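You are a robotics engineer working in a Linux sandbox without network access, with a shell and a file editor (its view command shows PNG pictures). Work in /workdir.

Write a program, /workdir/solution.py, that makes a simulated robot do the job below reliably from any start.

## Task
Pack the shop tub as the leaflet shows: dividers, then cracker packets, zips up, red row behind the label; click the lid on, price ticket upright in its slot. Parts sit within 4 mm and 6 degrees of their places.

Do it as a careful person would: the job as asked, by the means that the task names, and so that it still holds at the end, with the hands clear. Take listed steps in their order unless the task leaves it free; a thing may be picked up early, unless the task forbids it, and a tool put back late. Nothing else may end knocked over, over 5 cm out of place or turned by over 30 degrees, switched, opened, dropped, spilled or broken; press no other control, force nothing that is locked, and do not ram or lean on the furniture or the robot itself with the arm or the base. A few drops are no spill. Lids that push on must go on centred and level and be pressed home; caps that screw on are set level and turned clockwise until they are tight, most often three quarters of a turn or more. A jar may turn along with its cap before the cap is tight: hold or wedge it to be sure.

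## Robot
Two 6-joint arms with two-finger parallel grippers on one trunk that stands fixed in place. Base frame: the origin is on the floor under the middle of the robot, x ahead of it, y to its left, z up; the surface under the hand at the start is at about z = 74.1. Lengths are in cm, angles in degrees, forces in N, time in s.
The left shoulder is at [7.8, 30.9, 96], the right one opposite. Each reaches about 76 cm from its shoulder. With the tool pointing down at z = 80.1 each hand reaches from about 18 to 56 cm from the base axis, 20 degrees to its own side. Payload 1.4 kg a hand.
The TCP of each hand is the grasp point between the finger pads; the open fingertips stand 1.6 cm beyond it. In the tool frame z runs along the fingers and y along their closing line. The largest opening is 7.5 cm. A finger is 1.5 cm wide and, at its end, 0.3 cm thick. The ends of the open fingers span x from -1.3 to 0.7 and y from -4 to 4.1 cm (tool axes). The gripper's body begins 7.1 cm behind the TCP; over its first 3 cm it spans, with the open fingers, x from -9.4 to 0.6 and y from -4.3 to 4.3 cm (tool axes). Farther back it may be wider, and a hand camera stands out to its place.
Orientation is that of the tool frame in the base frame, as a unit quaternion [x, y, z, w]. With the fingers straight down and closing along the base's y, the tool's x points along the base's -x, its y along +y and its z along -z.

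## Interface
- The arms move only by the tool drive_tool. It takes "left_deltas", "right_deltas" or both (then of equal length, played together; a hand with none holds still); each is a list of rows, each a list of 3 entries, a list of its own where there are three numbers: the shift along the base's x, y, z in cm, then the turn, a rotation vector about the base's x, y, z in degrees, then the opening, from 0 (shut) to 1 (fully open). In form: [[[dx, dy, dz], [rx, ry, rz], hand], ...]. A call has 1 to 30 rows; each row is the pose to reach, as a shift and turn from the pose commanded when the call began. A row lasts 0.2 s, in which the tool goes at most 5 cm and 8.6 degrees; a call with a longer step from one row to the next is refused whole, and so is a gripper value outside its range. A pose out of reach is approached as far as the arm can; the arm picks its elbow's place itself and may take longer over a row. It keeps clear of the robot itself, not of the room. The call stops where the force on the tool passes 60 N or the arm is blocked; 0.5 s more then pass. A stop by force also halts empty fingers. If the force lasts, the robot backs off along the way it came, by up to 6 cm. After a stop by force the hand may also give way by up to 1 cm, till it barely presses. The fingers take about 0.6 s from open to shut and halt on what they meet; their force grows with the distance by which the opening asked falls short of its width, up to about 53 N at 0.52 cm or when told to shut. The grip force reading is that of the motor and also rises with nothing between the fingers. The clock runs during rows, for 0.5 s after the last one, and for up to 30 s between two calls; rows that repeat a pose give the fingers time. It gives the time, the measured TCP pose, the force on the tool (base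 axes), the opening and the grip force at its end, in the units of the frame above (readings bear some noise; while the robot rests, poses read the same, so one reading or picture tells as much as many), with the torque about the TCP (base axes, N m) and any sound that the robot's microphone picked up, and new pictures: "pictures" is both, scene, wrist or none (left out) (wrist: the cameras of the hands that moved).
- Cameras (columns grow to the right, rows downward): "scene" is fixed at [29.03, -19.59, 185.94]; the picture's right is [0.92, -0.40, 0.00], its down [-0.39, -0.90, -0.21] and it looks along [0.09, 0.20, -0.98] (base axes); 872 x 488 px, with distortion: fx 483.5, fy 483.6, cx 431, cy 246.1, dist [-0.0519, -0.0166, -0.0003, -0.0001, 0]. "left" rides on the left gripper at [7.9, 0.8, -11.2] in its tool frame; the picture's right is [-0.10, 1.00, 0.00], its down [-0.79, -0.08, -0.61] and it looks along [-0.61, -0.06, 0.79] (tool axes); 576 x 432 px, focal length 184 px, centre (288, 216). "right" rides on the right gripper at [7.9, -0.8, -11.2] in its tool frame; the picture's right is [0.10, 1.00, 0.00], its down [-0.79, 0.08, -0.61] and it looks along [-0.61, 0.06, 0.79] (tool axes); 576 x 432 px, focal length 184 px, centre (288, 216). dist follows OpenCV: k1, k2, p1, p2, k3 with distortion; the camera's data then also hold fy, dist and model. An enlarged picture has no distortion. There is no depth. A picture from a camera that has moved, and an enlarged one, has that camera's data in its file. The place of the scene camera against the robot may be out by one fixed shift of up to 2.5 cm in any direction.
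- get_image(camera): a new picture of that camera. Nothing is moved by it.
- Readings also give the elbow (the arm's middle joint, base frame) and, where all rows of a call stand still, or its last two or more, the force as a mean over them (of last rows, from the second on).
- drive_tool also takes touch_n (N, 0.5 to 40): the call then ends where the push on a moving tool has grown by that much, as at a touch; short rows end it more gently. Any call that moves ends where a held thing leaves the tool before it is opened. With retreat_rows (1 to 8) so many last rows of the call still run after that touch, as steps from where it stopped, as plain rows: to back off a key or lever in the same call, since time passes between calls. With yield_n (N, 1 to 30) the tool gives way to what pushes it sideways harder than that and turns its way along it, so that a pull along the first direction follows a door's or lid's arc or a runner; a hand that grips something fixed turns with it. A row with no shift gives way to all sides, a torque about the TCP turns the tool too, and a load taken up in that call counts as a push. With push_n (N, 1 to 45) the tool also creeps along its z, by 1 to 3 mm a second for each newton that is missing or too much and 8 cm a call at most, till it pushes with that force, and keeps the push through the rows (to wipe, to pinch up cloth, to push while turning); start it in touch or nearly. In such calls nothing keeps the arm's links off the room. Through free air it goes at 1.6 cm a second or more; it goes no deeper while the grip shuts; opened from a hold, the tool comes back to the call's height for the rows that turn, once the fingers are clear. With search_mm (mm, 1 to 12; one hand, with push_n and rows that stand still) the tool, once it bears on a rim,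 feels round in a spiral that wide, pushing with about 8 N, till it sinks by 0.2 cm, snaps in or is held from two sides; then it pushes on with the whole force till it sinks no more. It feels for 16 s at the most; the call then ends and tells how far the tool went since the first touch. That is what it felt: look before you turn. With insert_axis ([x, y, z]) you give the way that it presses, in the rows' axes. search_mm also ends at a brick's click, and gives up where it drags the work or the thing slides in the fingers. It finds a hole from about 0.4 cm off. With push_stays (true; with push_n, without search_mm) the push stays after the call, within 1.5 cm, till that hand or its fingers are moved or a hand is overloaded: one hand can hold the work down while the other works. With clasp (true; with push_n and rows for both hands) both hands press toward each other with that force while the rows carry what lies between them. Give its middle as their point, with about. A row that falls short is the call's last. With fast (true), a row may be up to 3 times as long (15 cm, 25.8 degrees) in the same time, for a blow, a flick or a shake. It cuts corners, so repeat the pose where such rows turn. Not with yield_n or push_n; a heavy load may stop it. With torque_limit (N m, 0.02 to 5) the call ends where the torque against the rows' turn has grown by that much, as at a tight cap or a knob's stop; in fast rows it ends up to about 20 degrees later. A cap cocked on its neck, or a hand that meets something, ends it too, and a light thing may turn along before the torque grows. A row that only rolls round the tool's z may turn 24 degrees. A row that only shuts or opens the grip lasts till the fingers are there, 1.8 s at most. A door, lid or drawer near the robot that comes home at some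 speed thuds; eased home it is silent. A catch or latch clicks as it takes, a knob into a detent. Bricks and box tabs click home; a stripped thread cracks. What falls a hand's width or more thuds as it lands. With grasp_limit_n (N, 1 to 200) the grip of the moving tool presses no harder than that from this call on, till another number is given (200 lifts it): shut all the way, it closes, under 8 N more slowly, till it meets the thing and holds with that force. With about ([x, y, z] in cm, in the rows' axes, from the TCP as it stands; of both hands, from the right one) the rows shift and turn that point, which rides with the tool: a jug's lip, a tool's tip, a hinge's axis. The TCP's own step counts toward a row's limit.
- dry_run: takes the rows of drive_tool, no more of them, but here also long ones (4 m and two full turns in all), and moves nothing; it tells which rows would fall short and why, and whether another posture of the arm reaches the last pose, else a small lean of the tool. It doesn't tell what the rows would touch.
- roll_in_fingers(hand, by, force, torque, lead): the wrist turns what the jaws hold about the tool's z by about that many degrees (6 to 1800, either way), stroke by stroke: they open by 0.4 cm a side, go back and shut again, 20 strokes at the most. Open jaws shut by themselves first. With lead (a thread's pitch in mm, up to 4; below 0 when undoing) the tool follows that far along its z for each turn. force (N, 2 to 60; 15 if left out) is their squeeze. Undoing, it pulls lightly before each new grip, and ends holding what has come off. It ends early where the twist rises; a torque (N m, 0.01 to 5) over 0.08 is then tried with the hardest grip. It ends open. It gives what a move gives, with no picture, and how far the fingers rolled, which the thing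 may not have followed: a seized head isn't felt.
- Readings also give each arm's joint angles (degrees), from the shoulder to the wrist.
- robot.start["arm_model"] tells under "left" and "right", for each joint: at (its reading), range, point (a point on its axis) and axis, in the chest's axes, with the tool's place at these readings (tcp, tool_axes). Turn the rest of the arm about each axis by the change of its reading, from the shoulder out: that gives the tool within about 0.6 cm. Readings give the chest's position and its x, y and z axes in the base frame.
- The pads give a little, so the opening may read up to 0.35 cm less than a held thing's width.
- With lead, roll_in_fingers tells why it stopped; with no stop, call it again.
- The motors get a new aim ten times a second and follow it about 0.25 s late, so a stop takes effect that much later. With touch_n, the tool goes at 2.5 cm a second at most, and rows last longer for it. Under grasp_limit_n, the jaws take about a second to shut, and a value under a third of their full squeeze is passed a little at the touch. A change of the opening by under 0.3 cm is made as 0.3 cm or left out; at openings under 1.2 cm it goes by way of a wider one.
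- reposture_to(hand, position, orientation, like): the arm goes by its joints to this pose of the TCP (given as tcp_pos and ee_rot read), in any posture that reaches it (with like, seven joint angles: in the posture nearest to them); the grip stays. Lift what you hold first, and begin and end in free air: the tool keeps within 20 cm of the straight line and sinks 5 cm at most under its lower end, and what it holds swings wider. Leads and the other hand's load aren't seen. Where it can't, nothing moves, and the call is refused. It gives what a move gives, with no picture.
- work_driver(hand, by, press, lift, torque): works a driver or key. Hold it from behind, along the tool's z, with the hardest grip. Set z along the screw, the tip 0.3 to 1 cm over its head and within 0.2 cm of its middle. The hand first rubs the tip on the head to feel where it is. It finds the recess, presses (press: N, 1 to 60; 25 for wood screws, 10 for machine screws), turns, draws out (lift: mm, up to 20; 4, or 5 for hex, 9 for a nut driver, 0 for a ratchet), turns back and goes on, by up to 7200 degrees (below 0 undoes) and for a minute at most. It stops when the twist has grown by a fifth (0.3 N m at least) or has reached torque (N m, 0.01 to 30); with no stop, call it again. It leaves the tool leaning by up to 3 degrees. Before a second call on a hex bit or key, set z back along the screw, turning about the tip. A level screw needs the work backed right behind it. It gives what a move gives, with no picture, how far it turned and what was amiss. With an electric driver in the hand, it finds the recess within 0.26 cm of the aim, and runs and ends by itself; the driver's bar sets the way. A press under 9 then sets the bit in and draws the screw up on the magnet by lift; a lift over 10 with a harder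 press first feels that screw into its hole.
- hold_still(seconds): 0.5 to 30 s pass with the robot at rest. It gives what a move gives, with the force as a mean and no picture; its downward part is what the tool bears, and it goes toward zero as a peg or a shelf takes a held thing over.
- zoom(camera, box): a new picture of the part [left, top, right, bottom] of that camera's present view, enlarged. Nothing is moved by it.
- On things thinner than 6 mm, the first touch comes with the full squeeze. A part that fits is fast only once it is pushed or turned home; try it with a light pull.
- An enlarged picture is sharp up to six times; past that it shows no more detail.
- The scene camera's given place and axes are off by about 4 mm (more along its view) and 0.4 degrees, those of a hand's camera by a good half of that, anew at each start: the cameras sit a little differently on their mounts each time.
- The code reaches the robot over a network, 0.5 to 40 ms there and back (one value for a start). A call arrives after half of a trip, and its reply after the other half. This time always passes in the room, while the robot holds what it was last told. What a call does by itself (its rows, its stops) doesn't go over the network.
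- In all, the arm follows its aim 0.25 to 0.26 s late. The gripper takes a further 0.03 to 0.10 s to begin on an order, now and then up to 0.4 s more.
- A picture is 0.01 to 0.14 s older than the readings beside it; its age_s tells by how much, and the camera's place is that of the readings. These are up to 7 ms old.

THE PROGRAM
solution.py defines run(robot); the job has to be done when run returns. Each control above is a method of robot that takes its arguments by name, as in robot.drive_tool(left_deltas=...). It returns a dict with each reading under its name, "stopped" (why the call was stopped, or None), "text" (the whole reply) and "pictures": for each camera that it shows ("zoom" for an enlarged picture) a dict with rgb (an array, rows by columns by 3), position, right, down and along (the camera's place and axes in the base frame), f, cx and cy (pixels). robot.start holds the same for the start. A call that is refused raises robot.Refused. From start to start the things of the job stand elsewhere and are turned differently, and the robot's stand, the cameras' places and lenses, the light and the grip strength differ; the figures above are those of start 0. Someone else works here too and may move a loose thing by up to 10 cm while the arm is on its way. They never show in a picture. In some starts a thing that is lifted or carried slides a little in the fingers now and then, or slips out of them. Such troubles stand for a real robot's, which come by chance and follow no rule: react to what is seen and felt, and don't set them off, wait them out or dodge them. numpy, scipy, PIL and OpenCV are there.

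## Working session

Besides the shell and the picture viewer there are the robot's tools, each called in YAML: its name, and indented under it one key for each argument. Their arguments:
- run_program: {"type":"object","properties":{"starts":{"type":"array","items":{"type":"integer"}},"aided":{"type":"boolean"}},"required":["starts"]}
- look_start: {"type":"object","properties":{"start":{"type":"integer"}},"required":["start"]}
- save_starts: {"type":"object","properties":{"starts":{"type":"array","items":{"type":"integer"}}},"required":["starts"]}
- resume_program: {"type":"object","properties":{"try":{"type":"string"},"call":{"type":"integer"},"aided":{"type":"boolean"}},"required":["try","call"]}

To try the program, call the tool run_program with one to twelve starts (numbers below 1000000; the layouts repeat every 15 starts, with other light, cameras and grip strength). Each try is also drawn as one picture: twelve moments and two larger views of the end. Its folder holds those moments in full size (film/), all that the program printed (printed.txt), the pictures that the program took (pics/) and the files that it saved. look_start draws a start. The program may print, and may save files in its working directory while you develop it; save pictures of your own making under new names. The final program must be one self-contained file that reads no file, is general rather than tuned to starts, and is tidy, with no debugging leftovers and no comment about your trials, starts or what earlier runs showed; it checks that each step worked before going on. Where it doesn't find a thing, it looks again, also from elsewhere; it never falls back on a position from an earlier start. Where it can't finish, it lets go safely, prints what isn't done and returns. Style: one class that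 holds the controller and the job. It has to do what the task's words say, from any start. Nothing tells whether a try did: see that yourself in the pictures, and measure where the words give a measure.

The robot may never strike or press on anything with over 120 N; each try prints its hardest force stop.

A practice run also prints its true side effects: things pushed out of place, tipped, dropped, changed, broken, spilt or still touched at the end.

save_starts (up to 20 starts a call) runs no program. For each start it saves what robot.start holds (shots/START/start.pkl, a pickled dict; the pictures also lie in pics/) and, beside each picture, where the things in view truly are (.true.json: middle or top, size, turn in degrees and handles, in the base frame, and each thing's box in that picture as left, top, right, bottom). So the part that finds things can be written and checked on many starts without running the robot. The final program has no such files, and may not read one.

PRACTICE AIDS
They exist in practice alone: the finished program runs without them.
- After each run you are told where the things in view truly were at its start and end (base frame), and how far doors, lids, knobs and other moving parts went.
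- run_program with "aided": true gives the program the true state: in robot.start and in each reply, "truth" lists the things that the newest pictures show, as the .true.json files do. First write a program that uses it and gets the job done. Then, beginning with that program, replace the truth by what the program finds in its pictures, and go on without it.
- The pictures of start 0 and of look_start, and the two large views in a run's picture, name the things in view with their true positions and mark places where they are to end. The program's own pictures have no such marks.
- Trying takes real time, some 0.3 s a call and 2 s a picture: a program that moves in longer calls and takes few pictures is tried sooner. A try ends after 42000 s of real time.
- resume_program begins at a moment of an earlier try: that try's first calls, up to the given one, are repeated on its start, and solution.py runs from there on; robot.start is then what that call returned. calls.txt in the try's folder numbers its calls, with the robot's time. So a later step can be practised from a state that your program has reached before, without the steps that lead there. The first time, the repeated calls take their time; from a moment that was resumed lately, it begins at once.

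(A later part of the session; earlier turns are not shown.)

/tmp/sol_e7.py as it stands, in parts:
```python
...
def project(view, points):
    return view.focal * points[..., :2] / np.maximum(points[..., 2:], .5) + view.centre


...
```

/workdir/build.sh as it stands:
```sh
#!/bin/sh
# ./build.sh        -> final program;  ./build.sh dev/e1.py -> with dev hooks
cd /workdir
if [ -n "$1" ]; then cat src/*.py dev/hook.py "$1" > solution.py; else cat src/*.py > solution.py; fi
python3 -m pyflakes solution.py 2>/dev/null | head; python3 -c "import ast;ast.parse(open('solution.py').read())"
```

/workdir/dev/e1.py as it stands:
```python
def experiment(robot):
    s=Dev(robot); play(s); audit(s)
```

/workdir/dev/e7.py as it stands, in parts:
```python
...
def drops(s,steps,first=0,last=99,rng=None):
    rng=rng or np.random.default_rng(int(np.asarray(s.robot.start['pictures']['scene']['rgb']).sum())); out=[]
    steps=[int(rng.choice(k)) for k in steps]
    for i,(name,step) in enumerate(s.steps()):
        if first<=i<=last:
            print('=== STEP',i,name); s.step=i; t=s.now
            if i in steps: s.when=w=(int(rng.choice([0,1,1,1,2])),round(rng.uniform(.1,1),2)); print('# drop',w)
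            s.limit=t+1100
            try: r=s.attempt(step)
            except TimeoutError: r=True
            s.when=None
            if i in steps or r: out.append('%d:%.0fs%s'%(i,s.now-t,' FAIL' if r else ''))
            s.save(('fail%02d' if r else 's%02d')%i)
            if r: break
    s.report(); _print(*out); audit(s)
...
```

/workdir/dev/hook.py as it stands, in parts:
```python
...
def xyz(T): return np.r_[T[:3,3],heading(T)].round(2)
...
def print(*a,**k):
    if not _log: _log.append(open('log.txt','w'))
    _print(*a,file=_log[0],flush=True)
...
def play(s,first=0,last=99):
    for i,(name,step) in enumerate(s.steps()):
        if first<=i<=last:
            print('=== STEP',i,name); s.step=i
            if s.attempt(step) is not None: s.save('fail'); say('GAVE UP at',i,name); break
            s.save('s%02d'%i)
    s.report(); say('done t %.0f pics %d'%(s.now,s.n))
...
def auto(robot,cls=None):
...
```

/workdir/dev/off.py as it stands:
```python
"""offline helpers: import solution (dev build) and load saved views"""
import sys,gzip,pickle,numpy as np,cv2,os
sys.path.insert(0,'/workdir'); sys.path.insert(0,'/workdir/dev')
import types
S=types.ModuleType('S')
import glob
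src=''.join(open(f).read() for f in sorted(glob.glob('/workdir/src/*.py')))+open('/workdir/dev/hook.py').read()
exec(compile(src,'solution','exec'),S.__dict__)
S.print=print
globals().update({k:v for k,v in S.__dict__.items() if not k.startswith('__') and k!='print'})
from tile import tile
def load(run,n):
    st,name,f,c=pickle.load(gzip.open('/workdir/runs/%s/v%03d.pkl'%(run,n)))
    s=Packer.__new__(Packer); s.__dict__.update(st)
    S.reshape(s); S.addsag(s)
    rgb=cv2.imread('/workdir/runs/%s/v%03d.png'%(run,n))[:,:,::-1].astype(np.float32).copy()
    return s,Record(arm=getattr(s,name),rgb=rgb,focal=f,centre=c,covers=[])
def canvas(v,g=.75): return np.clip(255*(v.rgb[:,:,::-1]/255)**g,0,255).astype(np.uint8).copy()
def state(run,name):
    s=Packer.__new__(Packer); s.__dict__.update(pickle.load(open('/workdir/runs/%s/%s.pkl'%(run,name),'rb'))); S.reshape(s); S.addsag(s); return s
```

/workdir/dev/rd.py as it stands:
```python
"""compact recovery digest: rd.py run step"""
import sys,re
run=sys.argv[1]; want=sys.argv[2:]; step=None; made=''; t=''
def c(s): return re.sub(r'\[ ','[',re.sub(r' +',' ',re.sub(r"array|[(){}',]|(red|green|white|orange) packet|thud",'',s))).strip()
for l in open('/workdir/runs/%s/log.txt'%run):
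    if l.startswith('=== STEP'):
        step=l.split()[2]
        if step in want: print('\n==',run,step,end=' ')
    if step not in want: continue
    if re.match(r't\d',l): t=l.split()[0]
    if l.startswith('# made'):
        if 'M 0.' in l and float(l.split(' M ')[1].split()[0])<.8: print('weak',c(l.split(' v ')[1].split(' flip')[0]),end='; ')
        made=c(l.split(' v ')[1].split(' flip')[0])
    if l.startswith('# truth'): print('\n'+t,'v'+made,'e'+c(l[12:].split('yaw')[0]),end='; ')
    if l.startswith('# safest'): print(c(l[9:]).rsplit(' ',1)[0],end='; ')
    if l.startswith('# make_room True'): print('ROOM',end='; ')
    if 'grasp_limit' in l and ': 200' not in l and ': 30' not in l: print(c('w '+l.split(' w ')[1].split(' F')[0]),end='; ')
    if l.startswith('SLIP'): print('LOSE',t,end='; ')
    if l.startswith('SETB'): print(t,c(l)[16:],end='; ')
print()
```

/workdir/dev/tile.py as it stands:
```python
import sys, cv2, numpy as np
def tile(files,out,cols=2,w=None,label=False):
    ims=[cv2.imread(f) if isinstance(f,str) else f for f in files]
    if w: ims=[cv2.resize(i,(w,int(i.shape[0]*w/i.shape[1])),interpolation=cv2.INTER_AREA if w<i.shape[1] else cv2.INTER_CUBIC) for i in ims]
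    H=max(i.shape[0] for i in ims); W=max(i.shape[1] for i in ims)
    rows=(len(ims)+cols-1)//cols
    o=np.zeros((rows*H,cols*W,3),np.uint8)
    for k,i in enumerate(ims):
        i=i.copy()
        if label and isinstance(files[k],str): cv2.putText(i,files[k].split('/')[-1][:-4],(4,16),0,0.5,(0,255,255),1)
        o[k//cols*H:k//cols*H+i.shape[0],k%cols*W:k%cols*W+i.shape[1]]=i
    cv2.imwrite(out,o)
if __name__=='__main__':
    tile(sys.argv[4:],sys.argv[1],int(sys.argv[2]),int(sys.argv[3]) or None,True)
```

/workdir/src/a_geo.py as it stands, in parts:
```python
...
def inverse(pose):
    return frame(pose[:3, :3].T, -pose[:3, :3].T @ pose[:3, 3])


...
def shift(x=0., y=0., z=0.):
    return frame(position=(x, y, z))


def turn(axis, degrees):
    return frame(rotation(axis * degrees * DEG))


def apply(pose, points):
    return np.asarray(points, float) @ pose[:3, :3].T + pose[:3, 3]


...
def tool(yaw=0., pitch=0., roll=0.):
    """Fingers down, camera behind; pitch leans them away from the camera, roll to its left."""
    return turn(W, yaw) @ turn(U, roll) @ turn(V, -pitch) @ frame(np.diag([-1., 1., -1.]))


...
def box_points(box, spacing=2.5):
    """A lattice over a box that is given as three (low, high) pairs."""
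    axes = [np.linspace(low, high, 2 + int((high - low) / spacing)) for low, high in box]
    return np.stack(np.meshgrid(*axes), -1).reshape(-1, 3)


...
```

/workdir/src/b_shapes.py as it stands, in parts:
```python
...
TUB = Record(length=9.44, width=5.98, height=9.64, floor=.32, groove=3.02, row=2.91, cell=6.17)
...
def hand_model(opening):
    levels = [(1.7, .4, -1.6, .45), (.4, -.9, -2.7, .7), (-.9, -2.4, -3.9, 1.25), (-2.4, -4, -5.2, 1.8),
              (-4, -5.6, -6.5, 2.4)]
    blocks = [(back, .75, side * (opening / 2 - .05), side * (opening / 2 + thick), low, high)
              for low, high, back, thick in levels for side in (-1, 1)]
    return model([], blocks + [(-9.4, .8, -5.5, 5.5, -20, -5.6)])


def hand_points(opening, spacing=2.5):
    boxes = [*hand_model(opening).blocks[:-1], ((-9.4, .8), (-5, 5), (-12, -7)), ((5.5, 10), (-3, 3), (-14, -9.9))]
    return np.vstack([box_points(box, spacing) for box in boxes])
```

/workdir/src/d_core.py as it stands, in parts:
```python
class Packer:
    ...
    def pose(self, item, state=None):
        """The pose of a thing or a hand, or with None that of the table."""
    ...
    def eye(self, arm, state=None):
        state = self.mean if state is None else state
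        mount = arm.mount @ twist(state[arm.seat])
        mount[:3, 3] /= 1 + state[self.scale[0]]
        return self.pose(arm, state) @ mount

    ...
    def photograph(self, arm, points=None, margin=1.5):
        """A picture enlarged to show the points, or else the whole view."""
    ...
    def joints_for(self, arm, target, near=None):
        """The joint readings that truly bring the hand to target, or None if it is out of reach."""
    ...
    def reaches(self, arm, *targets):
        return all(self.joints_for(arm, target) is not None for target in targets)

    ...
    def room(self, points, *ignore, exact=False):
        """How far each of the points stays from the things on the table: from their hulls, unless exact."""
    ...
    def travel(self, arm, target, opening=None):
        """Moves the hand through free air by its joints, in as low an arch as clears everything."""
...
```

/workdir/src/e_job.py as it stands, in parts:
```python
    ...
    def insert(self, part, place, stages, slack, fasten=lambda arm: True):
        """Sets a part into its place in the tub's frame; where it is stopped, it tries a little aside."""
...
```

View /workdir/runs/148_start206/film.png

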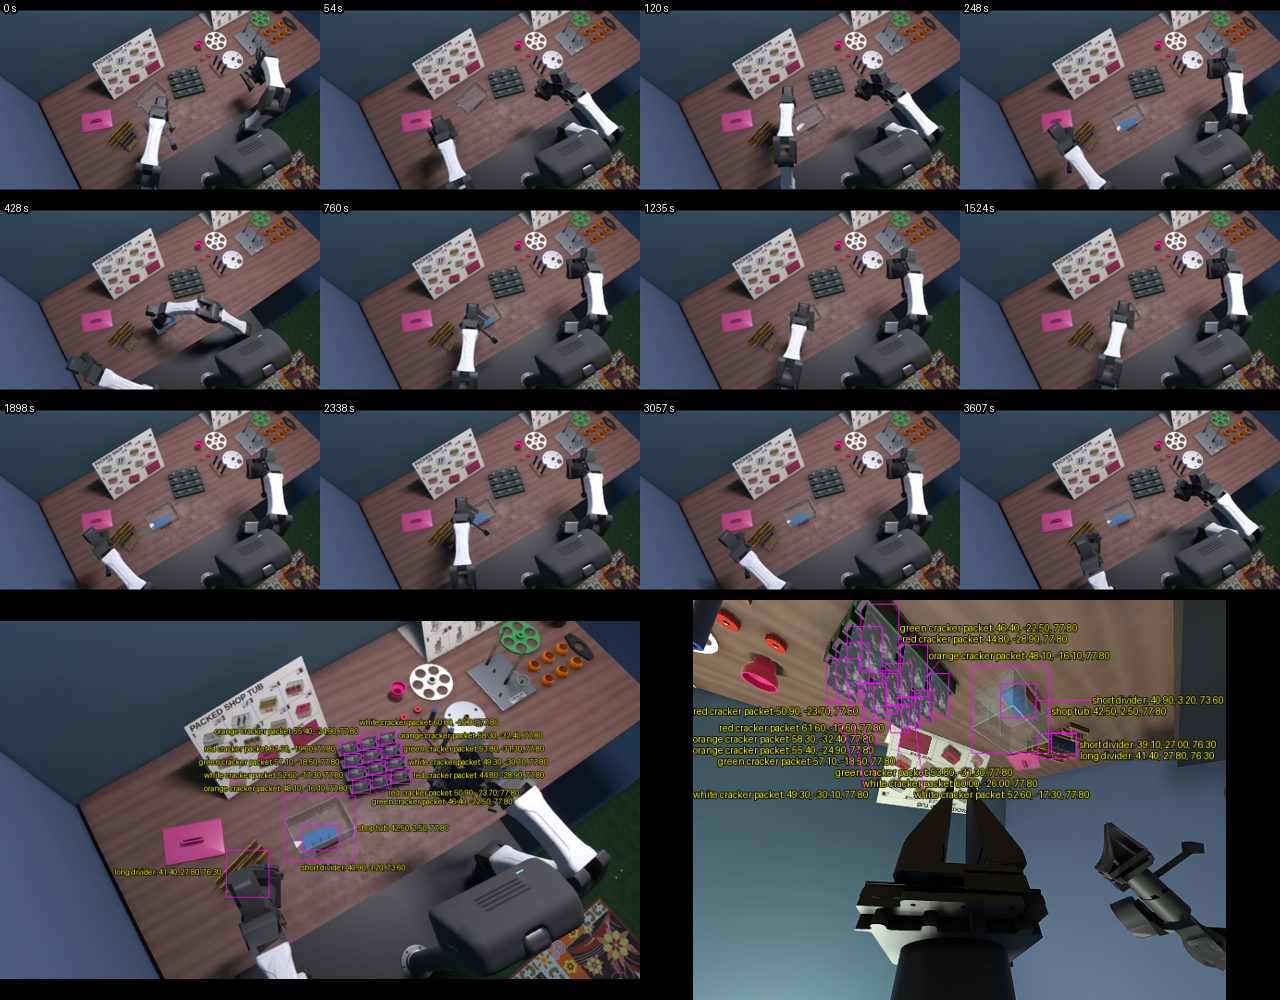

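```bash
cd /workdir; sed -n 60,125p runs/148_start206/calls.txt | awk '{printf "%s:%s:%s ",$1,$2,substr($4,1,1); for(i=5;i<=NF;i++) printf "%s ",$i}'; echo; ls runs/148_start206/pics | grep -v json | sed -n 28,60p | tr '\n' ' '; grep -v -E "drive_tool$|zoom$|dry_run$" runs/148_*/calls.txt | head
```

```text
60:111.5:d 61:113.0:d 62:114.1:d 63:115.6:d 64:119.9:d 65:122.4:d 66:125.4:d 67:127.9:d 68:128.7:d 69:128.7:z 70:131.0:d 71:131.0:z 72:135.0:d 73:135.8:d 74:135.8:z 75:138.0:d 76:138.0:z 77:140.8:d 78:141.6:d 79:141.6:z 80:144.3:d 81:144.3:z 82:149.7:d 83:150.5:d 84:150.5:z 85:153.3:d 86:153.3:z 87:186.7:d 88:190.0:d 89:190.8:d 90:190.8:z 91:193.6:d 92:193.7:z 93:199.0:d 94:199.7:d 95:199.7:z 96:202.5:d 97:202.6:z 98:206.8:d 99:207.5:d 100:207.5:z 101:210.1:d 102:210.1:z 103:215.8:d 104:216.5:d 105:216.5:z 106:219.2:d 107:219.2:z 108:247.9:d 109:250.0:d 110:250.1:d 111:252.8:d 112:252.9:d 113:253.1:d 114:253.2:d 115:253.3:d 116:253.7:d 117:254.8:d 118:255.0:d 119:255.1:d 120:255.2:d 121:255.3:d 122:255.4:d 123:255.4:d 124:255.5:d 125:255.7:d 
057_zoom.png 058_zoom.png 061_zoom.png 070_zoom.png 071_zoom.png 075_zoom.png 088_zoom.png 090_zoom.png 094_zoom.png 096_zoom.png 099_zoom.png 1000_zoom.png 1002_zoom.png 1005_zoom.png 1007_zoom.png 1010_zoom.png 1012_zoom.png 1023_zoom.png 1025_zoom.png 1029_zoom.png 102_zoom.png 1031_zoom.png 1034_zoom.png 1036_zoom.png 1039_zoom.png 1041_zoom.png 1045_zoom.png 1047_zoom.png 1050_zoom.png 1052_zoom.png 1055_zoom.png 1057_zoom.png 105_zoom.png 
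```

```bash
cd /workdir; sed -n 38,64p runs/148_start206/calls.txt | awk '{printf "%s:%s:%s ",$1,$2,substr($4,1,1)}'; echo; sed -n 38,70p runs/148_start208/calls.txt | awk '{printf "%s:%s:%s ",$1,$2,substr($4,1,1)}'; echo;  ls runs/148_start206/pics | grep -v json | sort -n | sed -n 20,36p | tr '\n' ' '; cd runs/148_start206/pics; python3 /workdir/dev/tile.py /tmp/c.png 3 420 057_zoom.png 058_zoom.png 061_zoom.png 070_zoom.png 071_zoom.png 075_zoom.png 088_zoom.png 090_zoom.png ../film/02_*.png
```

```text
38:74.3:z 39:77.7:d 40:77.7:z 41:78.5:z 42:82.3:d 43:82.3:z 44:83.3:z 45:84.1:z 46:85.0:z 47:88.3:d 48:88.3:z 49:90.2:d 50:91.7:d 51:93.5:d 52:97.7:d 53:98.8:d 54:100.5:d 55:100.5:z 56:101.5:z 57:106.4:d 58:108.6:d 59:108.6:z 60:111.5:d 61:113.0:d 62:114.1:d 63:115.6:d 64:119.9:d 
38:69.3:z 39:73.7:d 40:73.7:z 41:74.6:z 42:78.3:d 43:78.4:z 44:79.3:z 45:80.0:z 46:80.9:z 47:84.3:d 48:84.3:z 49:86.2:d 50:87.7:d 51:90.2:d 52:94.4:d 53:97.7:d 54:98.8:d 55:100.6:d 56:100.6:z 57:101.6:z 58:105.8:d 59:108.3:d 60:108.4:z 61:111.1:d 62:112.7:d 63:113.8:d 64:115.3:d 65:119.6:d 66:123.5:d 67:123.6:z 68:125.1:d 69:125.1:z 70:125.8:z 
040_zoom.png 043_zoom.png 046_zoom.png 048_zoom.png 051_zoom.png 052_zoom.png 054_zoom.png 055_zoom.png 057_zoom.png 058_zoom.png 061_zoom.png 070_zoom.png 071_zoom.png 075_zoom.png 088_zoom.png 090_zoom.png 094_zoom.png 
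```

View /tmp/c.png

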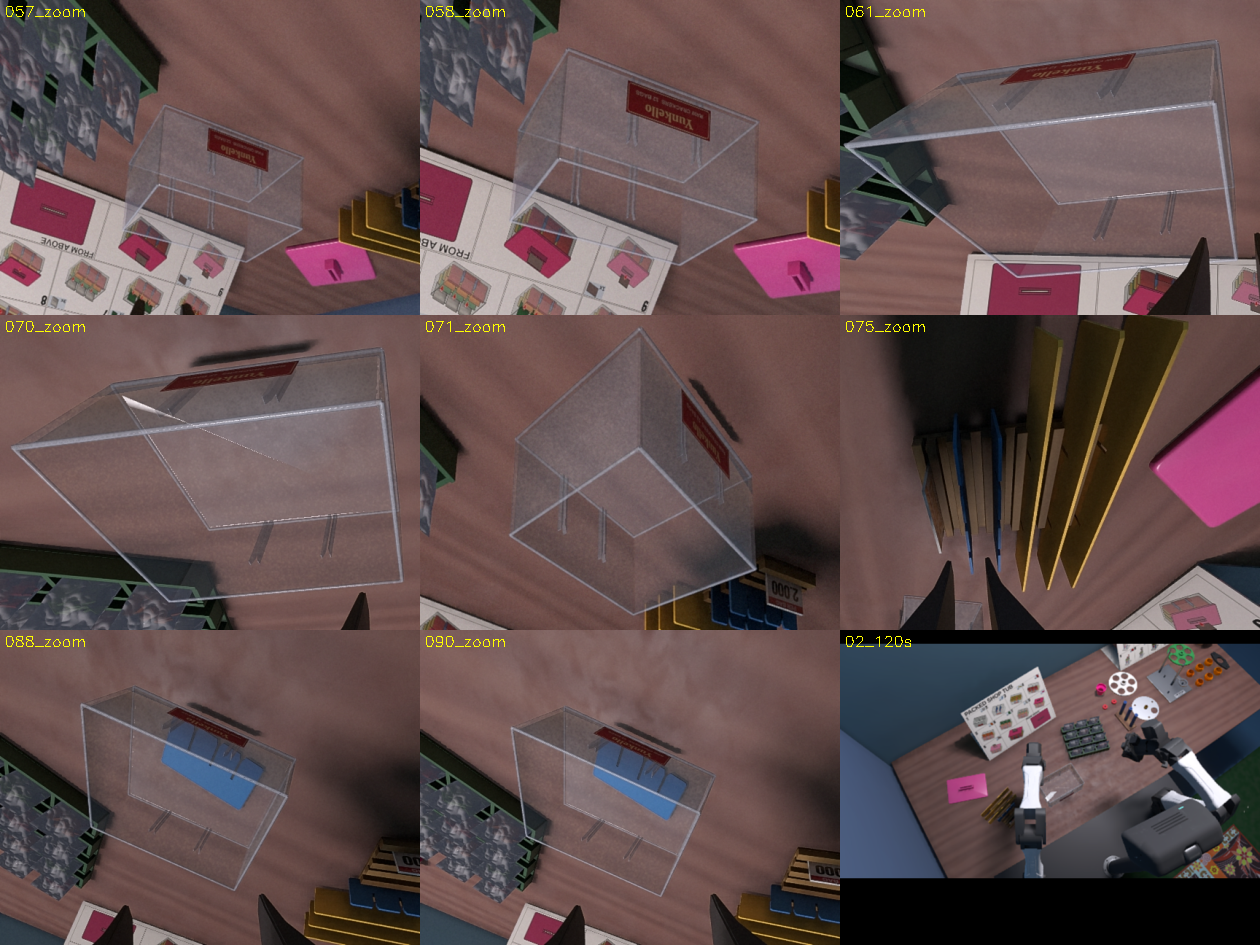

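```bash
cd /workdir; cat > dev/ends.py <<'EOF'
import sys,glob,cv2,numpy as np,os
ims=[]
for d in sorted(glob.glob('/workdir/runs/%s_start*'%sys.argv[1])):
    P=sorted(glob.glob(d+'/pics/*_zoom.png'),key=lambda p:int(os.path.basename(p).split('_')[0]))
    im=cv2.imread(d+'/film.png')[600:1000,693:1226]
    z=cv2.resize(cv2.imread(P[-2]),(400,300),interpolation=cv2.INTER_AREA)
    z=np.clip(255*(z/255)**.75,0,255).astype(np.uint8)
    cv2.putText(z,d[-3:],(4,18),0,.6,(0,255,255),2); ims.append(z)
while len(ims)%4: ims.append(ims[0]*0)
cv2.imwrite('/tmp/c.png',np.vstack([np.hstack(ims[i:i+4]) for i in range(0,len(ims),4)]))
EOF
python3 dev/ends.py 148; cat > dev/e9.py <<'EOF'
class G(Dev):
    def recover(s,*a): raise TimeoutError
def experiment(robot):
    s=G(robot); play(s,0,4)
EOF
./build.sh dev/e9.py
```

```text
(no output)
```

View /tmp/c.png

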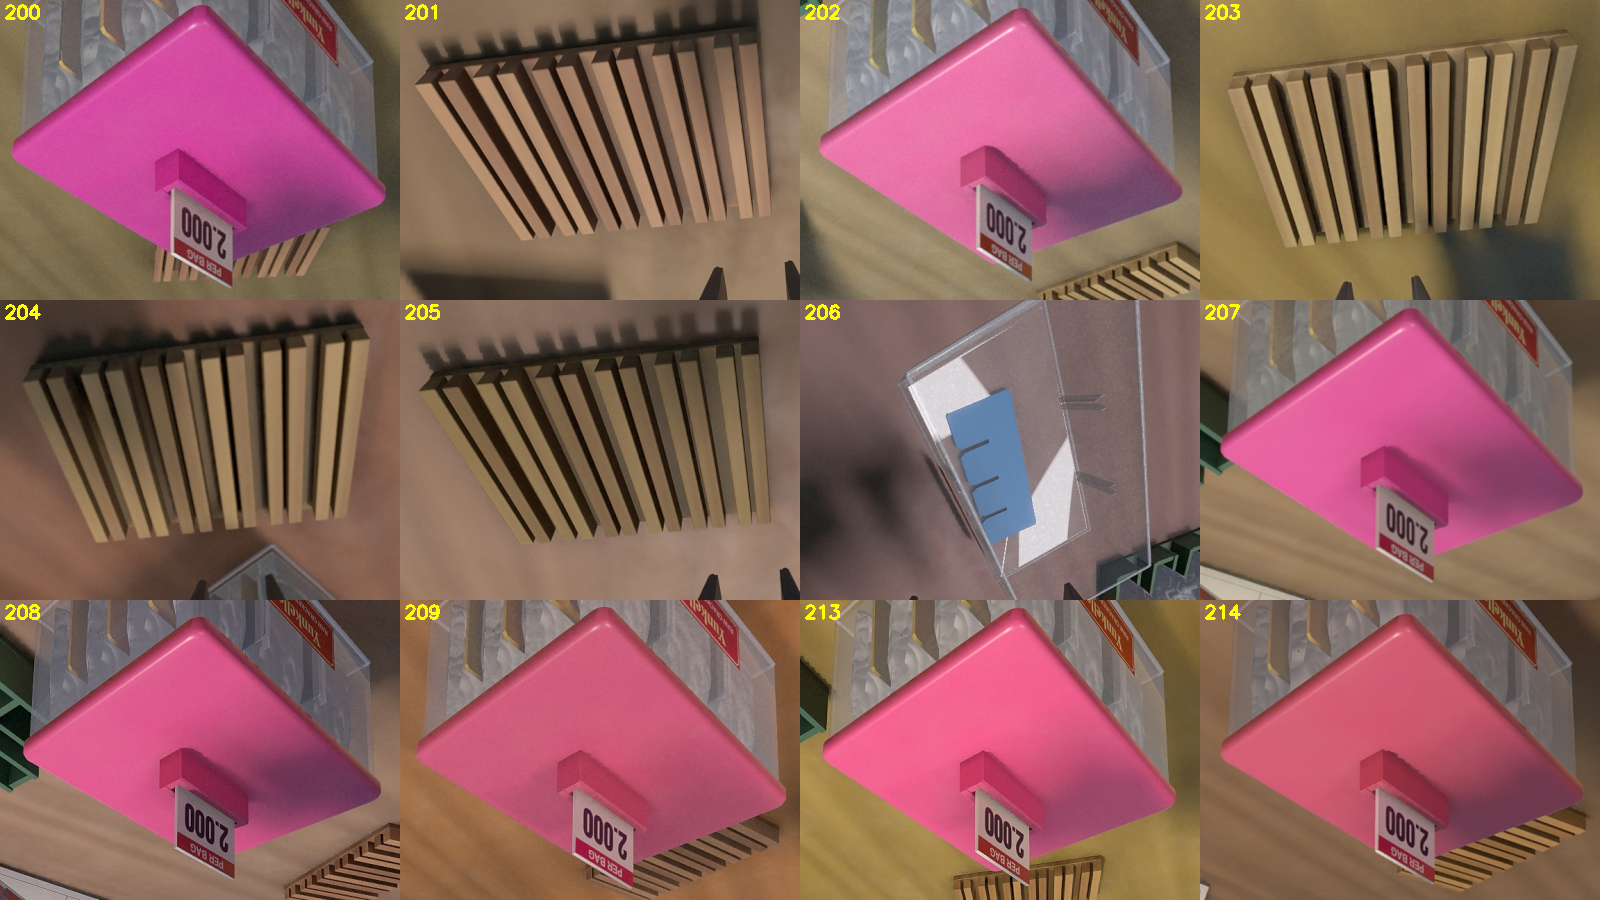

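run_program:
  starts: [206]
  aided: true

```text
start 206: the program ran to its end; ended at 123 s after 65 calls; force stops 0; side effects: none; picture: runs/149_start206/film.png
truly, at the start (base frame, cm): shop tub middle [54.2, 1.6, 77.8], turned -74.0 degrees; red cracker packet middle [50.9, -23.7, 77.8], turned -105.0 degrees; red cracker packet middle [61.6, -19.6, 77.8], turned -105.0 degrees; red cracker packet middle [44.8, -28.9, 77.8], turned -105.0 degrees; orange cracker packet middle [48.1, -16.1, 77.8], turned -105.0 degrees; orange cracker packet middle [58.3, -32.4, 77.8], turned -105.0 degrees; orange cracker packet middle [55.4, -24.9, 77.8], turned -105.0 degrees; green cracker packet middle [57.1, -18.5, 77.8], turned -105.0 degrees; green cracker packet middle [46.4, -22.5, 77.8], turned -105.0 degrees; green cracker packet middle [53.8, -31.3, 77.8], turned -105.0 degrees; white cracker packet middle [60.0, -26.0, 77.8], turned -105.0 degrees; white cracker packet middle [52.6, -17.3, 77.8], turned -105.0 degrees; white cracker packet middle [49.3, -30.1, 77.8], turned -105.0 degrees; short divider middle [36.8, 26.3, 76.3], turned -71.0 degrees; short divider middle [39.1, 27.0, 76.3], turned -71.0 degrees; long divider middle [41.4, 27.8, 76.3], turned -71.0 degrees
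truly, at the end (base frame, cm): shop tub middle [37.7, -0.6, 77.8], turned -89.0 degrees; red cracker packet middle [50.9, -23.7, 77.8], turned -105.0 degrees; red cracker packet middle [61.6, -19.6, 77.8], turned -105.0 degrees; red cracker packet middle [44.8, -28.9, 77.8], turned -105.0 degrees; orange cracker packet middle [48.1, -16.1, 77.8], turned -105.0 degrees; orange cracker packet middle [58.3, -32.4, 77.8], turned -105.0 degrees; orange cracker packet middle [55.4, -24.9, 77.8], turned -105.0 degrees; green cracker packet middle [57.1, -18.5, 77.8], turned -105.0 degrees; green cracker packet middle [46.4, -22.5, 77.8], turned -105.0 degrees; green cracker packet middle [53.8, -31.3, 77.8], turned -105.0 degrees; white cracker packet middle [60.0, -26.0, 77.8], turned -105.0 degrees; white cracker packet middle [52.6, -17.3, 77.8], turned -105.0 degrees; white cracker packet middle [49.3, -30.1, 77.8], turned -105.0 degrees; short divider middle [35.8, -0.9, 73.6], turned -99.0 degrees; short divider middle [39.2, 27.1, 76.3], turned -71.0 degrees; long divider middle [41.5, 27.8, 76.3], turned -71.0 degrees
SLIP at step 2 short divider t 122.7 [38.1   0.64 86.92 -8.32]
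SETBACK step 2 TimeoutError()
en and self.recover(part, place, shift(.7) @ NEAR_SITE @ hover, slack):
                       ~~~~~~~~~~~~^^^^^^^^^^^^^^^^^^^^^^^^^^^^^^^^^^^^^^^^^^^^^^^^^^^
  File "solution.py", line 2186, in recover
    def recover(s,*a): raise TimeoutError
                       ^^^^^^^^^^^^^^^^^^
TimeoutError

real 112 s
```

```bash
cd /workdir; grep -A14 "=== STEP 2" runs/149_start206/log.txt | cut -c1-220; cat > dev/ends.py <<'EOF'
import sys,glob,cv2,numpy as np,os
ims=[]
for d in sorted(glob.glob('/workdir/runs/%s_start*'%sys.argv[1])):
    if sys.argv[2:] and d.split('start')[1] not in sys.argv[2:]: continue
    P=sorted(glob.glob(d+'/pics/*_zoom.png'),key=lambda p:int(os.path.basename(p).split('_')[0]))
    def pink(p):
        b,g,r=cv2.split(cv2.imread(p).astype(float)); return ((r>1.4*g)&(b>1.1*g)).mean()>.15
    k=next((k for k in range(1,14) if pink(P[-k])),1)
    z=cv2.resize(cv2.imread(P[-k-1]),(320,240),interpolation=cv2.INTER_AREA)
    z=np.clip(255*(z/255)**.75,0,255).astype(np.uint8)
    cv2.putText(z,d[-3:],(4,18),0,.6,(0,255,255),2); ims.append(z)
while len(ims)%4: ims.append(ims[0]*0)
cv2.imwrite('/tmp/c.png',np.vstack([np.hstack(ims[i:i+4]) for i in range(0,len(ims),4)]))
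EOF
python3 dev/ends.py 148 201 203 204 205
```

```text
=== STEP 2 short divider
t109.4 l [36.51 26.77 84.62] err [ 0.06 -0.02 -0.03 -0.19  0.04 -0.25] w 2.14 g 0.0 F [ 0.2 -0.3  0.5]   
  v030 l track rack ok sc 0.91 n 492 sur 0.8 d [-0.09 -0.06 -0.03 -0.17 -0.01  0.28] f 316
t112.0 l [36.32 26.84 82.19] err [-0.07 -0.07  0.12 -0.41 -0.18 -0.28] w 2.14 g 0.1 F [ 0.9 -0.5  0.2]   
t113.5 l [36.44 26.93 79.59] err [ 0.03  0.03  0.01  0.1   0.21 -0.08] w 2.14 g 0.1 F [ 0.2  0.2 -0.2] {'touch_n': 12}  
t114.7 l [36.43 26.93 79.55] err [-0.01  0.   -0.04 -0.02  0.16 -0.02] w 0.11 g 56.1 F [0.5 0.4 0.3] {'grasp_limit_n': 200}  
t116.2 l [36.47 26.96 86.5 ] err [ 0.04  0.02 -0.05  0.    0.   -0.  ] w 0.11 g 56.0 F [-0.1  1.3 -1.2]   
SLIP at step 2 short divider t 122.7 [38.1   0.64 86.92 -8.32]
Traceback (most recent call last):
  File "solution.py", line 1567, in insert
    goal = place @ self.carry(part, hover)
                   ~~~~~~~~~~^^^^^^^^^^^^^
  File "solution.py", line 1527, in carry
    self.travel(arm, before @ hover @ half @ grasp)
    ~~~~~~~~~~~^^^^^^^^^^^^^^^^^^^^^^^^^^^^^^^^^^^^
```

View /tmp/c.png

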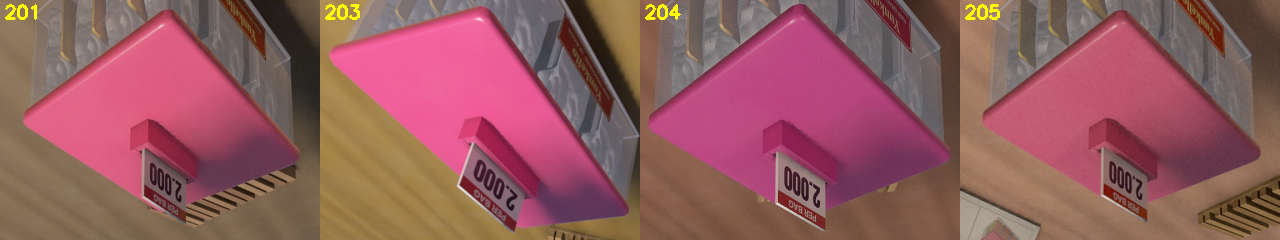

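```bash
cd /workdir; rm -rf runs/148_*/pics; grep -n -A8 "^def tool\|^def on_table\|^def blend\|^def box_points" src/a_geo.py; sed -n 243,270p src/e_job.py; grep SAVED runs/149_start206/log.txt; cat > /tmp/t5.py <<'EOF'
import sys; sys.path.insert(0,'/workdir/dev')
from off import *
s=state('149_start206','s01')
print(s.left.limits.T); print(s.right.limits.T)
T=s.pose(s.tub); print(xyz(T), xyz(s.tub.origin))
for arm in s.arms:
  for wall in (-1,1):
    for flip in (0,180):
      for u in (0,):
        line=''
        for p in range(-90,121,10):
            g=shift(u,wall*(TUB.width-.1),TUB.height-.7)@tool(flip,p)
            j=s.joints_for(arm,T@g)
            pts=apply(T@g,hand_points(2.6,.5)); r=min(s.room(pts,exact=True).min(),(pts[:,2]-74).min())
            line+=' %4s'%('-' if j is None else '%d%s'%(np.abs(arm.limits.T-j).min(),'x' if r<.2 else ''))
        print(arm.name[0],'%2d %3d'%(wall,flip),line)
print('        ',''.join(' %4d'%p for p in range(-90,121,10)))
EOF
python3 /tmp/t5.py
```

```text
77:def blend(start, end, part):
78-    six = untwist(inverse(start) @ end)
79-    return start @ twist(six * part)
80-
81-
82-def from_quaternion(q):
83-    q = np.array(q, float) / np.linalg.norm(q)
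84-    sine = np.linalg.norm(q[:3])
85-    return rotation(q[:3] / max(sine, 1e-9) * 2 * np.arctan2(sine, q[3]))
--
88:def tool(yaw=0., pitch=0., roll=0.):
89-    """Fingers down, camera behind; pitch leans them away from the camera, roll to its left."""
90-    return turn(W, yaw) @ turn(U, roll) @ turn(V, -pitch) @ frame(np.diag([-1., 1., -1.]))
91-
92-
93-def sigmas(length, angle):
94-    return np.r_[np.broadcast_to(length, 3), np.broadcast_to(angle, 3) * DEG]
95-
96-
--
102:def on_table(x=0., y=0.):
103-    return shift(x, y, ORIGIN[2])
104-
105-
106:def box_points(box, spacing=2.5):
107-    """A lattice over a box that is given as three (low, high) pairs."""
108-    axes = [np.linspace(low, high, 2 + int((high - low) / spacing)) for low, high in box]
109-    return np.stack(np.meshgrid(*axes), -1).reshape(-1, 3)
110-
111-
112-def forward(chain, joints, jacobian=False):
113-    pose, axes, points = np.eye(4), [], []
114-    for axis, point, angle in zip(chain.axes, chain.points, (joints - chain.zero) * DEG):
    def fetch_tub(self):
        """Brings the tub to a place where both hands reach all of it."""
        if self.site is None:
            self.site = max((on_table(x, y) @ turn(W, -90) for x in (37, 35.5, 34) for y in (-1, 1, -3)),
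                            key=lambda pose: min(self.berth(self.tub, pose), 3.5))
        for _ in range(4):
            if self.near(self.tub, self.site, 1.5, 7):
                return
            with suppress(OutOfReach):
                self.slide_tub(self.site)
        raise Setback('the tub could not be brought to the packing place')

    def slide_tray(self, goal):
        """Slides the tray by the front wall of an empty pocket."""
        pockets = [packet.home[1] for packet in self.packets if packet.parent is not self.tray]
        grasps = [pocket @ shift(u, -1.38, TRAY.height - TRAY.foot - .2) @ tool(flip, pitch)
                  for pocket in pockets for flip, u in ((180, 1.5), (0, -1.5), (0, 0)) for pitch in (15, 25)]
        self.slide(self.right, self.tray, goal, grasps, 1.8)

    def bring_tray(self, packet):
        """Slides the tray as little as it takes to have all its packets within reach, or at least this one."""
        tray, start = self.tray, self.pose(self.tray)
        moves = sorted(product(range(-14, 1, 2), range(-10, 5, 2), (0, -12, 12)),
                       key=lambda move: np.linalg.norm(np.multiply(move, (1, 1.5, .4))))
        goals = [shift(x, y) @ start @ turn(W, angle) for x, y, angle in moves[1:]]
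        for wanted, spare in ((self.parts_of(tray), 2.), ([packet], 1.)):
            for goal in goals:
                if (self.berth(tray, goal) > 1.5 and self.berth(tray, start, self.detours(tray, goal)[0], goal) > 1
SAVED s00 t 83.1 call 46
SAVED s01 t 101.3 call 56
SAVED slip65 t 122.7 call 65
[[-145.  -85.   30.  -85.    5. -115.]
 [ 170.  115.  172.   85.  175.  115.]]
[[-145.  -85.   30.  -85.    5. -115.]
 [ 170.  115.  172.   85.  175.  115.]]
[ 37.09  -0.86  74.01 -89.42] [ 54.3    1.38  74.   -74.46]
l -1   0     -    -    -    -    -    -    -    1   16   29   42   54   59   50   42   35   30   8x    -    -    -    -
l -1 180     -    -    -    -    -    -    -    -    -    -    -    -    -    -    -    -    -    -    -    -    -    -
l  1   0     -    -    -    -    -    -    -    -    -    9   26   38   50   53   44   35   27  20x    -    -    -    -
l  1 180     -    -    -    -    -    -    -    -    -    -    -    -    -    -    -    -    -    -    -    -    -    -
r -1   0     -    -    -    -    -    -    -    -    -    -    -    -    -    -    -    -    -    -    -    -    -    -
r -1 180     -    -    -    -    -    -    -    9   22   34   45   56   55   47   40   33   28   9x    -    -    -    -
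r  1   0     -    -    -    -    -    -    -    -    -    -    -    -    -    -    -    -    -    -    -    -    -    -
r  1 180     -    -    -    -    -    -    -    -    -   17   30   41   52   49   40  31x  22x  15x    -    -    -    -
           -90  -80  -70  -60  -50  -40  -30  -20  -10    0   10   20   30   40   50   60   70   80   90  100  110  120
```

```bash
cd /workdir; cat > /tmp/t5.py <<'EOF'
import sys; sys.path.insert(0,'/workdir/dev')
from off import *
s=state('149_start206','s01'); T=s.pose(s.tub); arm=s.left
G={}
for p in (-10,10,45,60,70):
    G['near',p]=shift(0,-(TUB.width-.1),TUB.height-.7)@tool(0,p)
    G['lend',p]=shift(-(TUB.length-.1),0,TUB.height-.7)@tool(90,p)
hp=np.vstack([hand_points(.2,1.5),box_points(((-9,0),(-4,4),(-26,-12)),2.5)])
body=box_points(s.tub.hull); out=[]
for k,g in G.items():
    j0=s.joints_for(arm,T@g)
    if j0 is None: continue
    print(k,j0.round(), s.room(apply(T@g,hand_points(2.6,.5)),exact=True).min().round(1))
    for ax in range(0,360,90):
        for yaw in range(-180,180,15):
            R=turn(W,-90+yaw)@turn(W,ax)@turn(U,140)@turn(W,-ax)
            b=apply(R,body); low=b[b[:,2]<b[:,2].min()+.1].mean(0)
            P=shift(*(np.array([38,0,76])-low))@R
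            up=max(0,76-apply(P@g,hp)[:,2].min()); P=shift(z=up)@P
            if up>6: continue
            j=next((j for j in (s.joints_for(arm,P@g,n) for n in (j0,None,np.r_[j0[:3],0,90,100],np.r_[j0[:3],0,90,-100])) if j is not None),None)
            if j is not None: out.append((np.abs(arm.limits.T-j).min().round(),k,ax,yaw,round(up,1),j.round(),s.room(apply(P@g,hp),s.tub).min().round(1),apply(P@g,(-4.4,0,-20)).round()))
for o in sorted(out,key=lambda o:-o[0])[:30]: print(*o)
EOF
python3 /tmp/t5.py
```

```text
('near', -10) [ 56.  53.  66.  69.  96. -36.] 1.1
('lend', -10) [30. 49. 75. 65. 86. 27.] 0.8
('near', 10) [ 52.  37.  92.  43.  85. -40.] 1.1
('lend', 10) [34. 33. 99. 40. 96. 31.] 1.1
('near', 45) [ 41.  22. 126.  -2.  59. -41.] 1.1
('lend', 45) [ 44.  18. 132.  -6. 121.  32.] 1.1
('near', 60) [ 37.  24. 136. -27.  47. -37.] 1.1
('lend', 60) [ 49.  20. 143. -32. 132.  28.] 1.1
('near', 70) [ 34.  29. 142. -49.  40. -30.] 0.9
('lend', 70) [ 52.  27. 149. -55. 140.  21.] 0.5
22.0 ('lend', 70) 180 60 2.1 [12. 61. 95. 63. 27. 44.] -0.1 [42. 26. 85.]
18.0 ('near', 70) 90 -60 0 [ 77.  64.  87.  67. 155. -52.] 15.2 [12. -8. 85.]
16.0 ('near', 70) 90 165 0 [11. 67. 75. 46. 21. 77.] -0.1 [51. 25. 85.]
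16.0 ('lend', 70) 180 75 2.1 [ 15.  47. 126.   7.  21.  86.] 0.2 [35. 26. 85.]
15.0 ('lend', 70) 180 -165 2.1 [  72.   67.   76.   30.  160. -100.] 9.0 [ 17. -15.  85.]
14.0 ('near', 70) 90 -75 0 [ 76.  49. 120.  13. 161. -91.] 13.3 [10. -1. 85.]
6.0 ('near', 60) 90 165 1.4 [11. 72. 69. 57. 11. 68.] -0.0 [51. 25. 83.]
6.0 ('lend', 60) 180 75 3.7 [ 15.  50. 125.   6.  11.  85.] -0.0 [35. 26. 83.]
5.0 ('lend', 60) 180 -165 3.7 [  72.   68.   78.   20.  170. -107.] 9.0 [ 17. -15.  83.]
4.0 ('near', 60) 90 -75 1.4 [ 76.  52. 118.  15. 171. -88.] 13.4 [10. -1. 83.]
2.0 ('lend', 60) 180 60 3.7 [12. 70. 86. 83. 21. 25.] -0.0 [42. 26. 83.]
1.0 ('near', 70) 90 -180 0 [ 10.  53. 112. -10.  23. 114.] 0.0 [44. 27. 85.]
```

```bash
cd /workdir; cat > /tmp/t5.py <<'EOF'
import sys; sys.path.insert(0,'/workdir/dev')
from off import *
s=state('149_start206','s01'); T=s.pose(s.tub); arm=s.left
for v in (-3.5,0):
  for p in (-30,-25,-20,-15,-10):
    g=shift(-(TUB.length-.1),v,TUB.height-.7)@tool(90,p); j0=s.joints_for(arm,T@g)
    print(v,p,None if j0 is None else j0.round(), s.room(apply(T@g,hand_points(2.6,.5)),exact=True).min().round(1))
for x,y in ((37,8),(45,8),(52,8),(58,8)):
  for h in (12,16,20,25,30):
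    line=''
    for yaw in (0,-15,-30):
        j=None; best=0
        for p in range(60,170,5):
            k=s.joints_for(arm,shift(x,y,74+h)@tool(yaw,p),j)
            if k is None: break
            j,best=k,p
        line+=' | %d %s'%(best,j.round())
    print(x,h,line)
EOF
python3 /tmp/t5.py
```

```text
-3.5 -30 [29. 61. 61. 84. 76. 23.] 0.7
-3.5 -25 [29. 56. 68. 78. 78. 25.] 0.8
-3.5 -20 [30. 51. 75. 71. 81. 26.] 0.9
-3.5 -15 [31. 47. 81. 65. 83. 28.] 1.1
-3.5 -10 [32. 42. 86. 59. 85. 29.] 1.1
0 -30 None -0.1
0 -25 None -0.1
0 -20 [28. 58. 60. 78. 81. 24.] 0.0
0 -15 [29. 53. 68. 71. 83. 26.] 0.3
0 -10 [30. 49. 75. 65. 86. 27.] 0.8
37 12  | 80 [ 55.  30. 152. -75. 145.  11.] | 75 [ 48.  23. 157. -73. 123.   6.] | 75 [ 40.  23. 161. -79. 100.  -1.]
37 16  | 85 [ 56.  25. 153. -79. 147.   4.] | 80 [ 49.  16. 159. -73. 124.   3.] | 80 [ 40.  15. 162. -78. 100.  -2.]
37 20  | 90 [ 57.  20. 154. -84. 148.  -3.] | 85 [ 50.   9. 159. -73. 125.   0.] | 85 [ 40.   7. 163. -75. 101.  -2.]
37 25  | 90 [ 57.   6. 152. -68. 148.  -3.] | 95 [ 51.   7. 161. -84. 126.  -7.] | 95 [ 40.   3. 165. -83. 101.  -4.]
37 30  | 95 [ 58.   0. 150. -70. 148. -11.] | 100 [ 51.  -2. 159. -79. 126. -11.] | 100 [ 41.  -7. 162. -75. 101.  -5.]
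45 12  | 85 [ 45.  40. 140. -84. 135.   2.] | 80 [ 38.  34. 145. -79. 113.   1.] | 80 [ 30.  34. 147. -81.  91.  -3.]
45 16  | 85 [ 45.  30. 141. -75. 135.   2.] | 85 [ 38.  28. 147. -80. 114.  -1.] | 85 [ 30.  28. 149. -82.  91.  -3.]
45 20  | 90 [ 45.  26. 142. -78. 136.  -3.] | 90 [ 39.  23. 148. -81. 114.  -3.] | 90 [ 30.  22. 150. -83.  91.  -3.]
45 25  | 95 [ 46.  20. 142. -79. 136.  -9.] | 95 [ 39.  15. 148. -79. 115.  -6.] | 95 [ 30.  14. 150. -79.  91.  -3.]
45 30  | 100 [ 46.  14. 140. -79. 136. -14.] | 100 [ 39.   9. 146. -76. 114.  -8.] | 100 [ 30.   7. 149. -76.  91.  -3.]
52 12  | 85 [ 37.  44. 127. -76. 128.   0.] | 85 [ 31.  43. 132. -80. 107.  -2.] | 85 [ 24.  43. 133. -81.  85.  -4.]
52 16  | 90 [ 38.  40. 129. -80. 129.  -3.] | 90 [ 32.  39. 134. -83. 107.  -3.] | 90 [ 24.  38. 135. -84.  85.  -3.]
52 20  | 95 [ 38.  37. 130. -83. 129.  -7.] | 95 [ 32.  34. 135. -85. 107.  -5.] | 90 [ 24.  29. 135. -75.  85.  -3.]
52 25  | 100 [ 38.  31. 130. -84. 128. -11.] | 100 [ 32.  28. 135. -84. 107.  -6.] | 100 [ 24.  27. 136. -84.  85.  -2.]
52 30  | 105 [ 38.  27. 129. -84. 128. -15.] | 105 [ 32.  23. 134. -83. 107.  -8.] | 105 [ 24.  22. 135. -82.  85.  -2.]
58 12  | 90 [ 33.  53. 114. -78. 124.  -3.] | 90 [ 27.  52. 119. -81. 103.  -3.] | 90 [ 21.  51. 119. -81.  82.  -3.]
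58 16  | 95 [ 33.  50. 116. -82. 124.  -7.] | 95 [ 27.  48. 121. -84. 103.  -4.] | 95 [ 21.  48. 121. -84.  82.  -2.]
58 20  | 95 [ 33.  42. 117. -76. 124.  -7.] | 95 [ 27.  40. 122. -77. 103.  -4.] | 95 [ 21.  40. 122. -77.  82.  -2.]
58 25  | 100 [ 33.  38. 117. -77. 123. -10.] | 100 [ 27.  35. 122. -77. 103.  -6.] | 100 [ 21.  34. 122. -77.  82.  -2.]
58 30  | 105 [ 33.  33. 116. -78. 123. -13.] | 105 [ 27.  30. 121. -77. 103.  -7.] | 105 [ 21.  30. 121. -77.  82.  -1.]
```

```bash
cd /workdir; sed -i 's/s.limit=t+1100/s.limit=t+LIMIT/' dev/e7.py; echo "LIMIT=450" >> dev/e7.py; ./build.sh dev/e7.py
```

```text
(no output)
```

resume_program:
  try: "149_start206"
  call: 65
  aided: true

```text
start 206: the program ran to its end; ended at 598 s after 228 calls; force stops 0; side effects: none; picture: runs/150_start206/film.png
truly, at the start (base frame, cm): shop tub middle [54.2, 1.6, 77.8], turned -74.0 degrees; red cracker packet middle [50.9, -23.7, 77.8], turned -105.0 degrees; red cracker packet middle [61.6, -19.6, 77.8], turned -105.0 degrees; red cracker packet middle [44.8, -28.9, 77.8], turned -105.0 degrees; orange cracker packet middle [48.1, -16.1, 77.8], turned -105.0 degrees; orange cracker packet middle [58.3, -32.4, 77.8], turned -105.0 degrees; orange cracker packet middle [55.4, -24.9, 77.8], turned -105.0 degrees; green cracker packet middle [57.1, -18.5, 77.8], turned -105.0 degrees; green cracker packet middle [46.4, -22.5, 77.8], turned -105.0 degrees; green cracker packet middle [53.8, -31.3, 77.8], turned -105.0 degrees; white cracker packet middle [60.0, -26.0, 77.8], turned -105.0 degrees; white cracker packet middle [52.6, -17.3, 77.8], turned -105.0 degrees; white cracker packet middle [49.3, -30.1, 77.8], turned -105.0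 degrees; short divider middle [36.8, 26.3, 76.3], turned -71.0 degrees; short divider middle [39.1, 27.0, 76.3], turned -71.0 degrees; long divider middle [41.4, 27.8, 76.3], turned -71.0 degrees
truly, at the end (base frame, cm): shop tub middle [40.5, -0.5, 77.8], turned -85.0 degrees; red cracker packet middle [50.9, -23.7, 77.8], turned -105.0 degrees; red cracker packet middle [61.6, -19.6, 77.8], turned -105.0 degrees; red cracker packet middle [44.8, -28.9, 77.8], turned -105.0 degrees; orange cracker packet middle [48.1, -16.1, 77.8], turned -105.0 degrees; orange cracker packet middle [58.3, -32.4, 77.8], turned -105.0 degrees; orange cracker packet middle [55.4, -24.9, 77.8], turned -105.0 degrees; green cracker packet middle [57.1, -18.5, 77.8], turned -105.0 degrees; green cracker packet middle [46.4, -22.5, 77.8], turned -105.0 degrees; green cracker packet middle [53.8, -31.3, 77.8], turned -105.0 degrees; white cracker packet middle [60.0, -26.0, 77.8], turned -105.0 degrees; white cracker packet middle [52.6, -17.3, 77.8], turned -105.0 degrees; white cracker packet middle [49.3, -30.1, 77.8], turned -105.0 degrees; short divider middle [38.5, -1.0, 73.6], turned -95.0 degrees; short divider middle [39.2, 27.1, 76.3], turned -71.0 degrees; long divider middle [41.5, 27.8, 76.3], turned -71.0 degrees
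resume (np.float64(0.0), '149_start206', 'slip65')
2:475s FAIL
AUDIT pac12 33.03 y20 t0; div3 29.12 y14 t90;
real 484 s
```

```bash
cd /workdir; python3 dev/rd.py 150_start206 2 | cut -c1-190 | head -60; grep SAVED runs/150_start206/log.txt
```

```text
== 150_start206 2 
t253.2 v46 [34.9 -1.2 74.5] yaw 80 tilt 89 M 1.09 e[-0. 0.1 -0.4]; risk 76.9 left cost 1.45 op 6.3 [4.8 -1.7 2.6] z [-0.04 -0.26 -0.97]; risk 0.1 left cost 1.28 op 0.0 [0.1 -2.3 1.3] z [0. -
t415.9 v64 [36.1 -1.7 74.5] yaw 83 tilt 89 M 1.09 e[-0. 0.1 -0.4]; risk 77.2 left cost 1.45 op 6.3 [4.8 -1.7 2.6] z [-0.03 -0.26 -0.97]; risk 0.0 right cost 1.33 op 0.0 [0.8 -2.3 1.2] z [-0.
t572.0 v82 [36.5 -1.1 74.5] yaw 82 tilt 89 M 1.08 e[-0.1 0. -0.4]; risk 77.9 left cost 1.45 op 6.3 [4.8 -1.7 2.6] z [-0.04 -0.26 -0.97]; risk 0.1 left cost 1.27 op 0.0 [0.1 -2.3 1.3] z [0. -
SAVED hunted109 t 253.2 call 109
SAVED hunted186 t 415.9 call 186
SAVED hunted262 t 572.0 call 262
SAVED fail02 t 597.4 call 290
```

```bash
cd /workdir; cat > dev/e9.py <<'EOF'
def experiment(robot):
    s=auto(robot); L,R=s.left,s.right; ims=[]
    s.travel(R,shift(36,-8,106)@tool(55,85),7.5)
    for yaw in (-35,10,55,-80):
        P=shift(44,10,94)@tool(yaw,0)
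        if not s.reaches(L,P): P=shift(44,10,94)@turn(W,-30)@turn(V,-15)@turn(W,30)@tool(yaw,0)
        s.travel(L,P,6.3)
        v=s.photograph(R,apply(s.pose(L),hand_points(6.3)),1.); im=np.clip(255*(v.rgb[:,:,::-1]/255)**.5,0,255).astype(np.uint8).copy()
        T=inverse(s.eye(R))@s.pose(L)
        for b in [*hand_model(6.3).blocks[:-1],np.array(((-9.4,.8),(-5,5),(-12,-7)))]:
            C=np.array(list(product(*b))); X=project(v,apply(T,C)).astype(int)
            for i in range(8):
                for k in (1,2,4):
                    if not i&k: cv2.line(im,tuple(X[i]),tuple(X[i|k]),(0,255,0),1)
        ims.append(cv2.resize(im,(640,480)))
    cv2.imwrite('hand.png',np.vstack([np.hstack(ims[:2]),np.hstack(ims[2:])]))
EOF
./build.sh dev/e9.py
```

```text
(no output)
```

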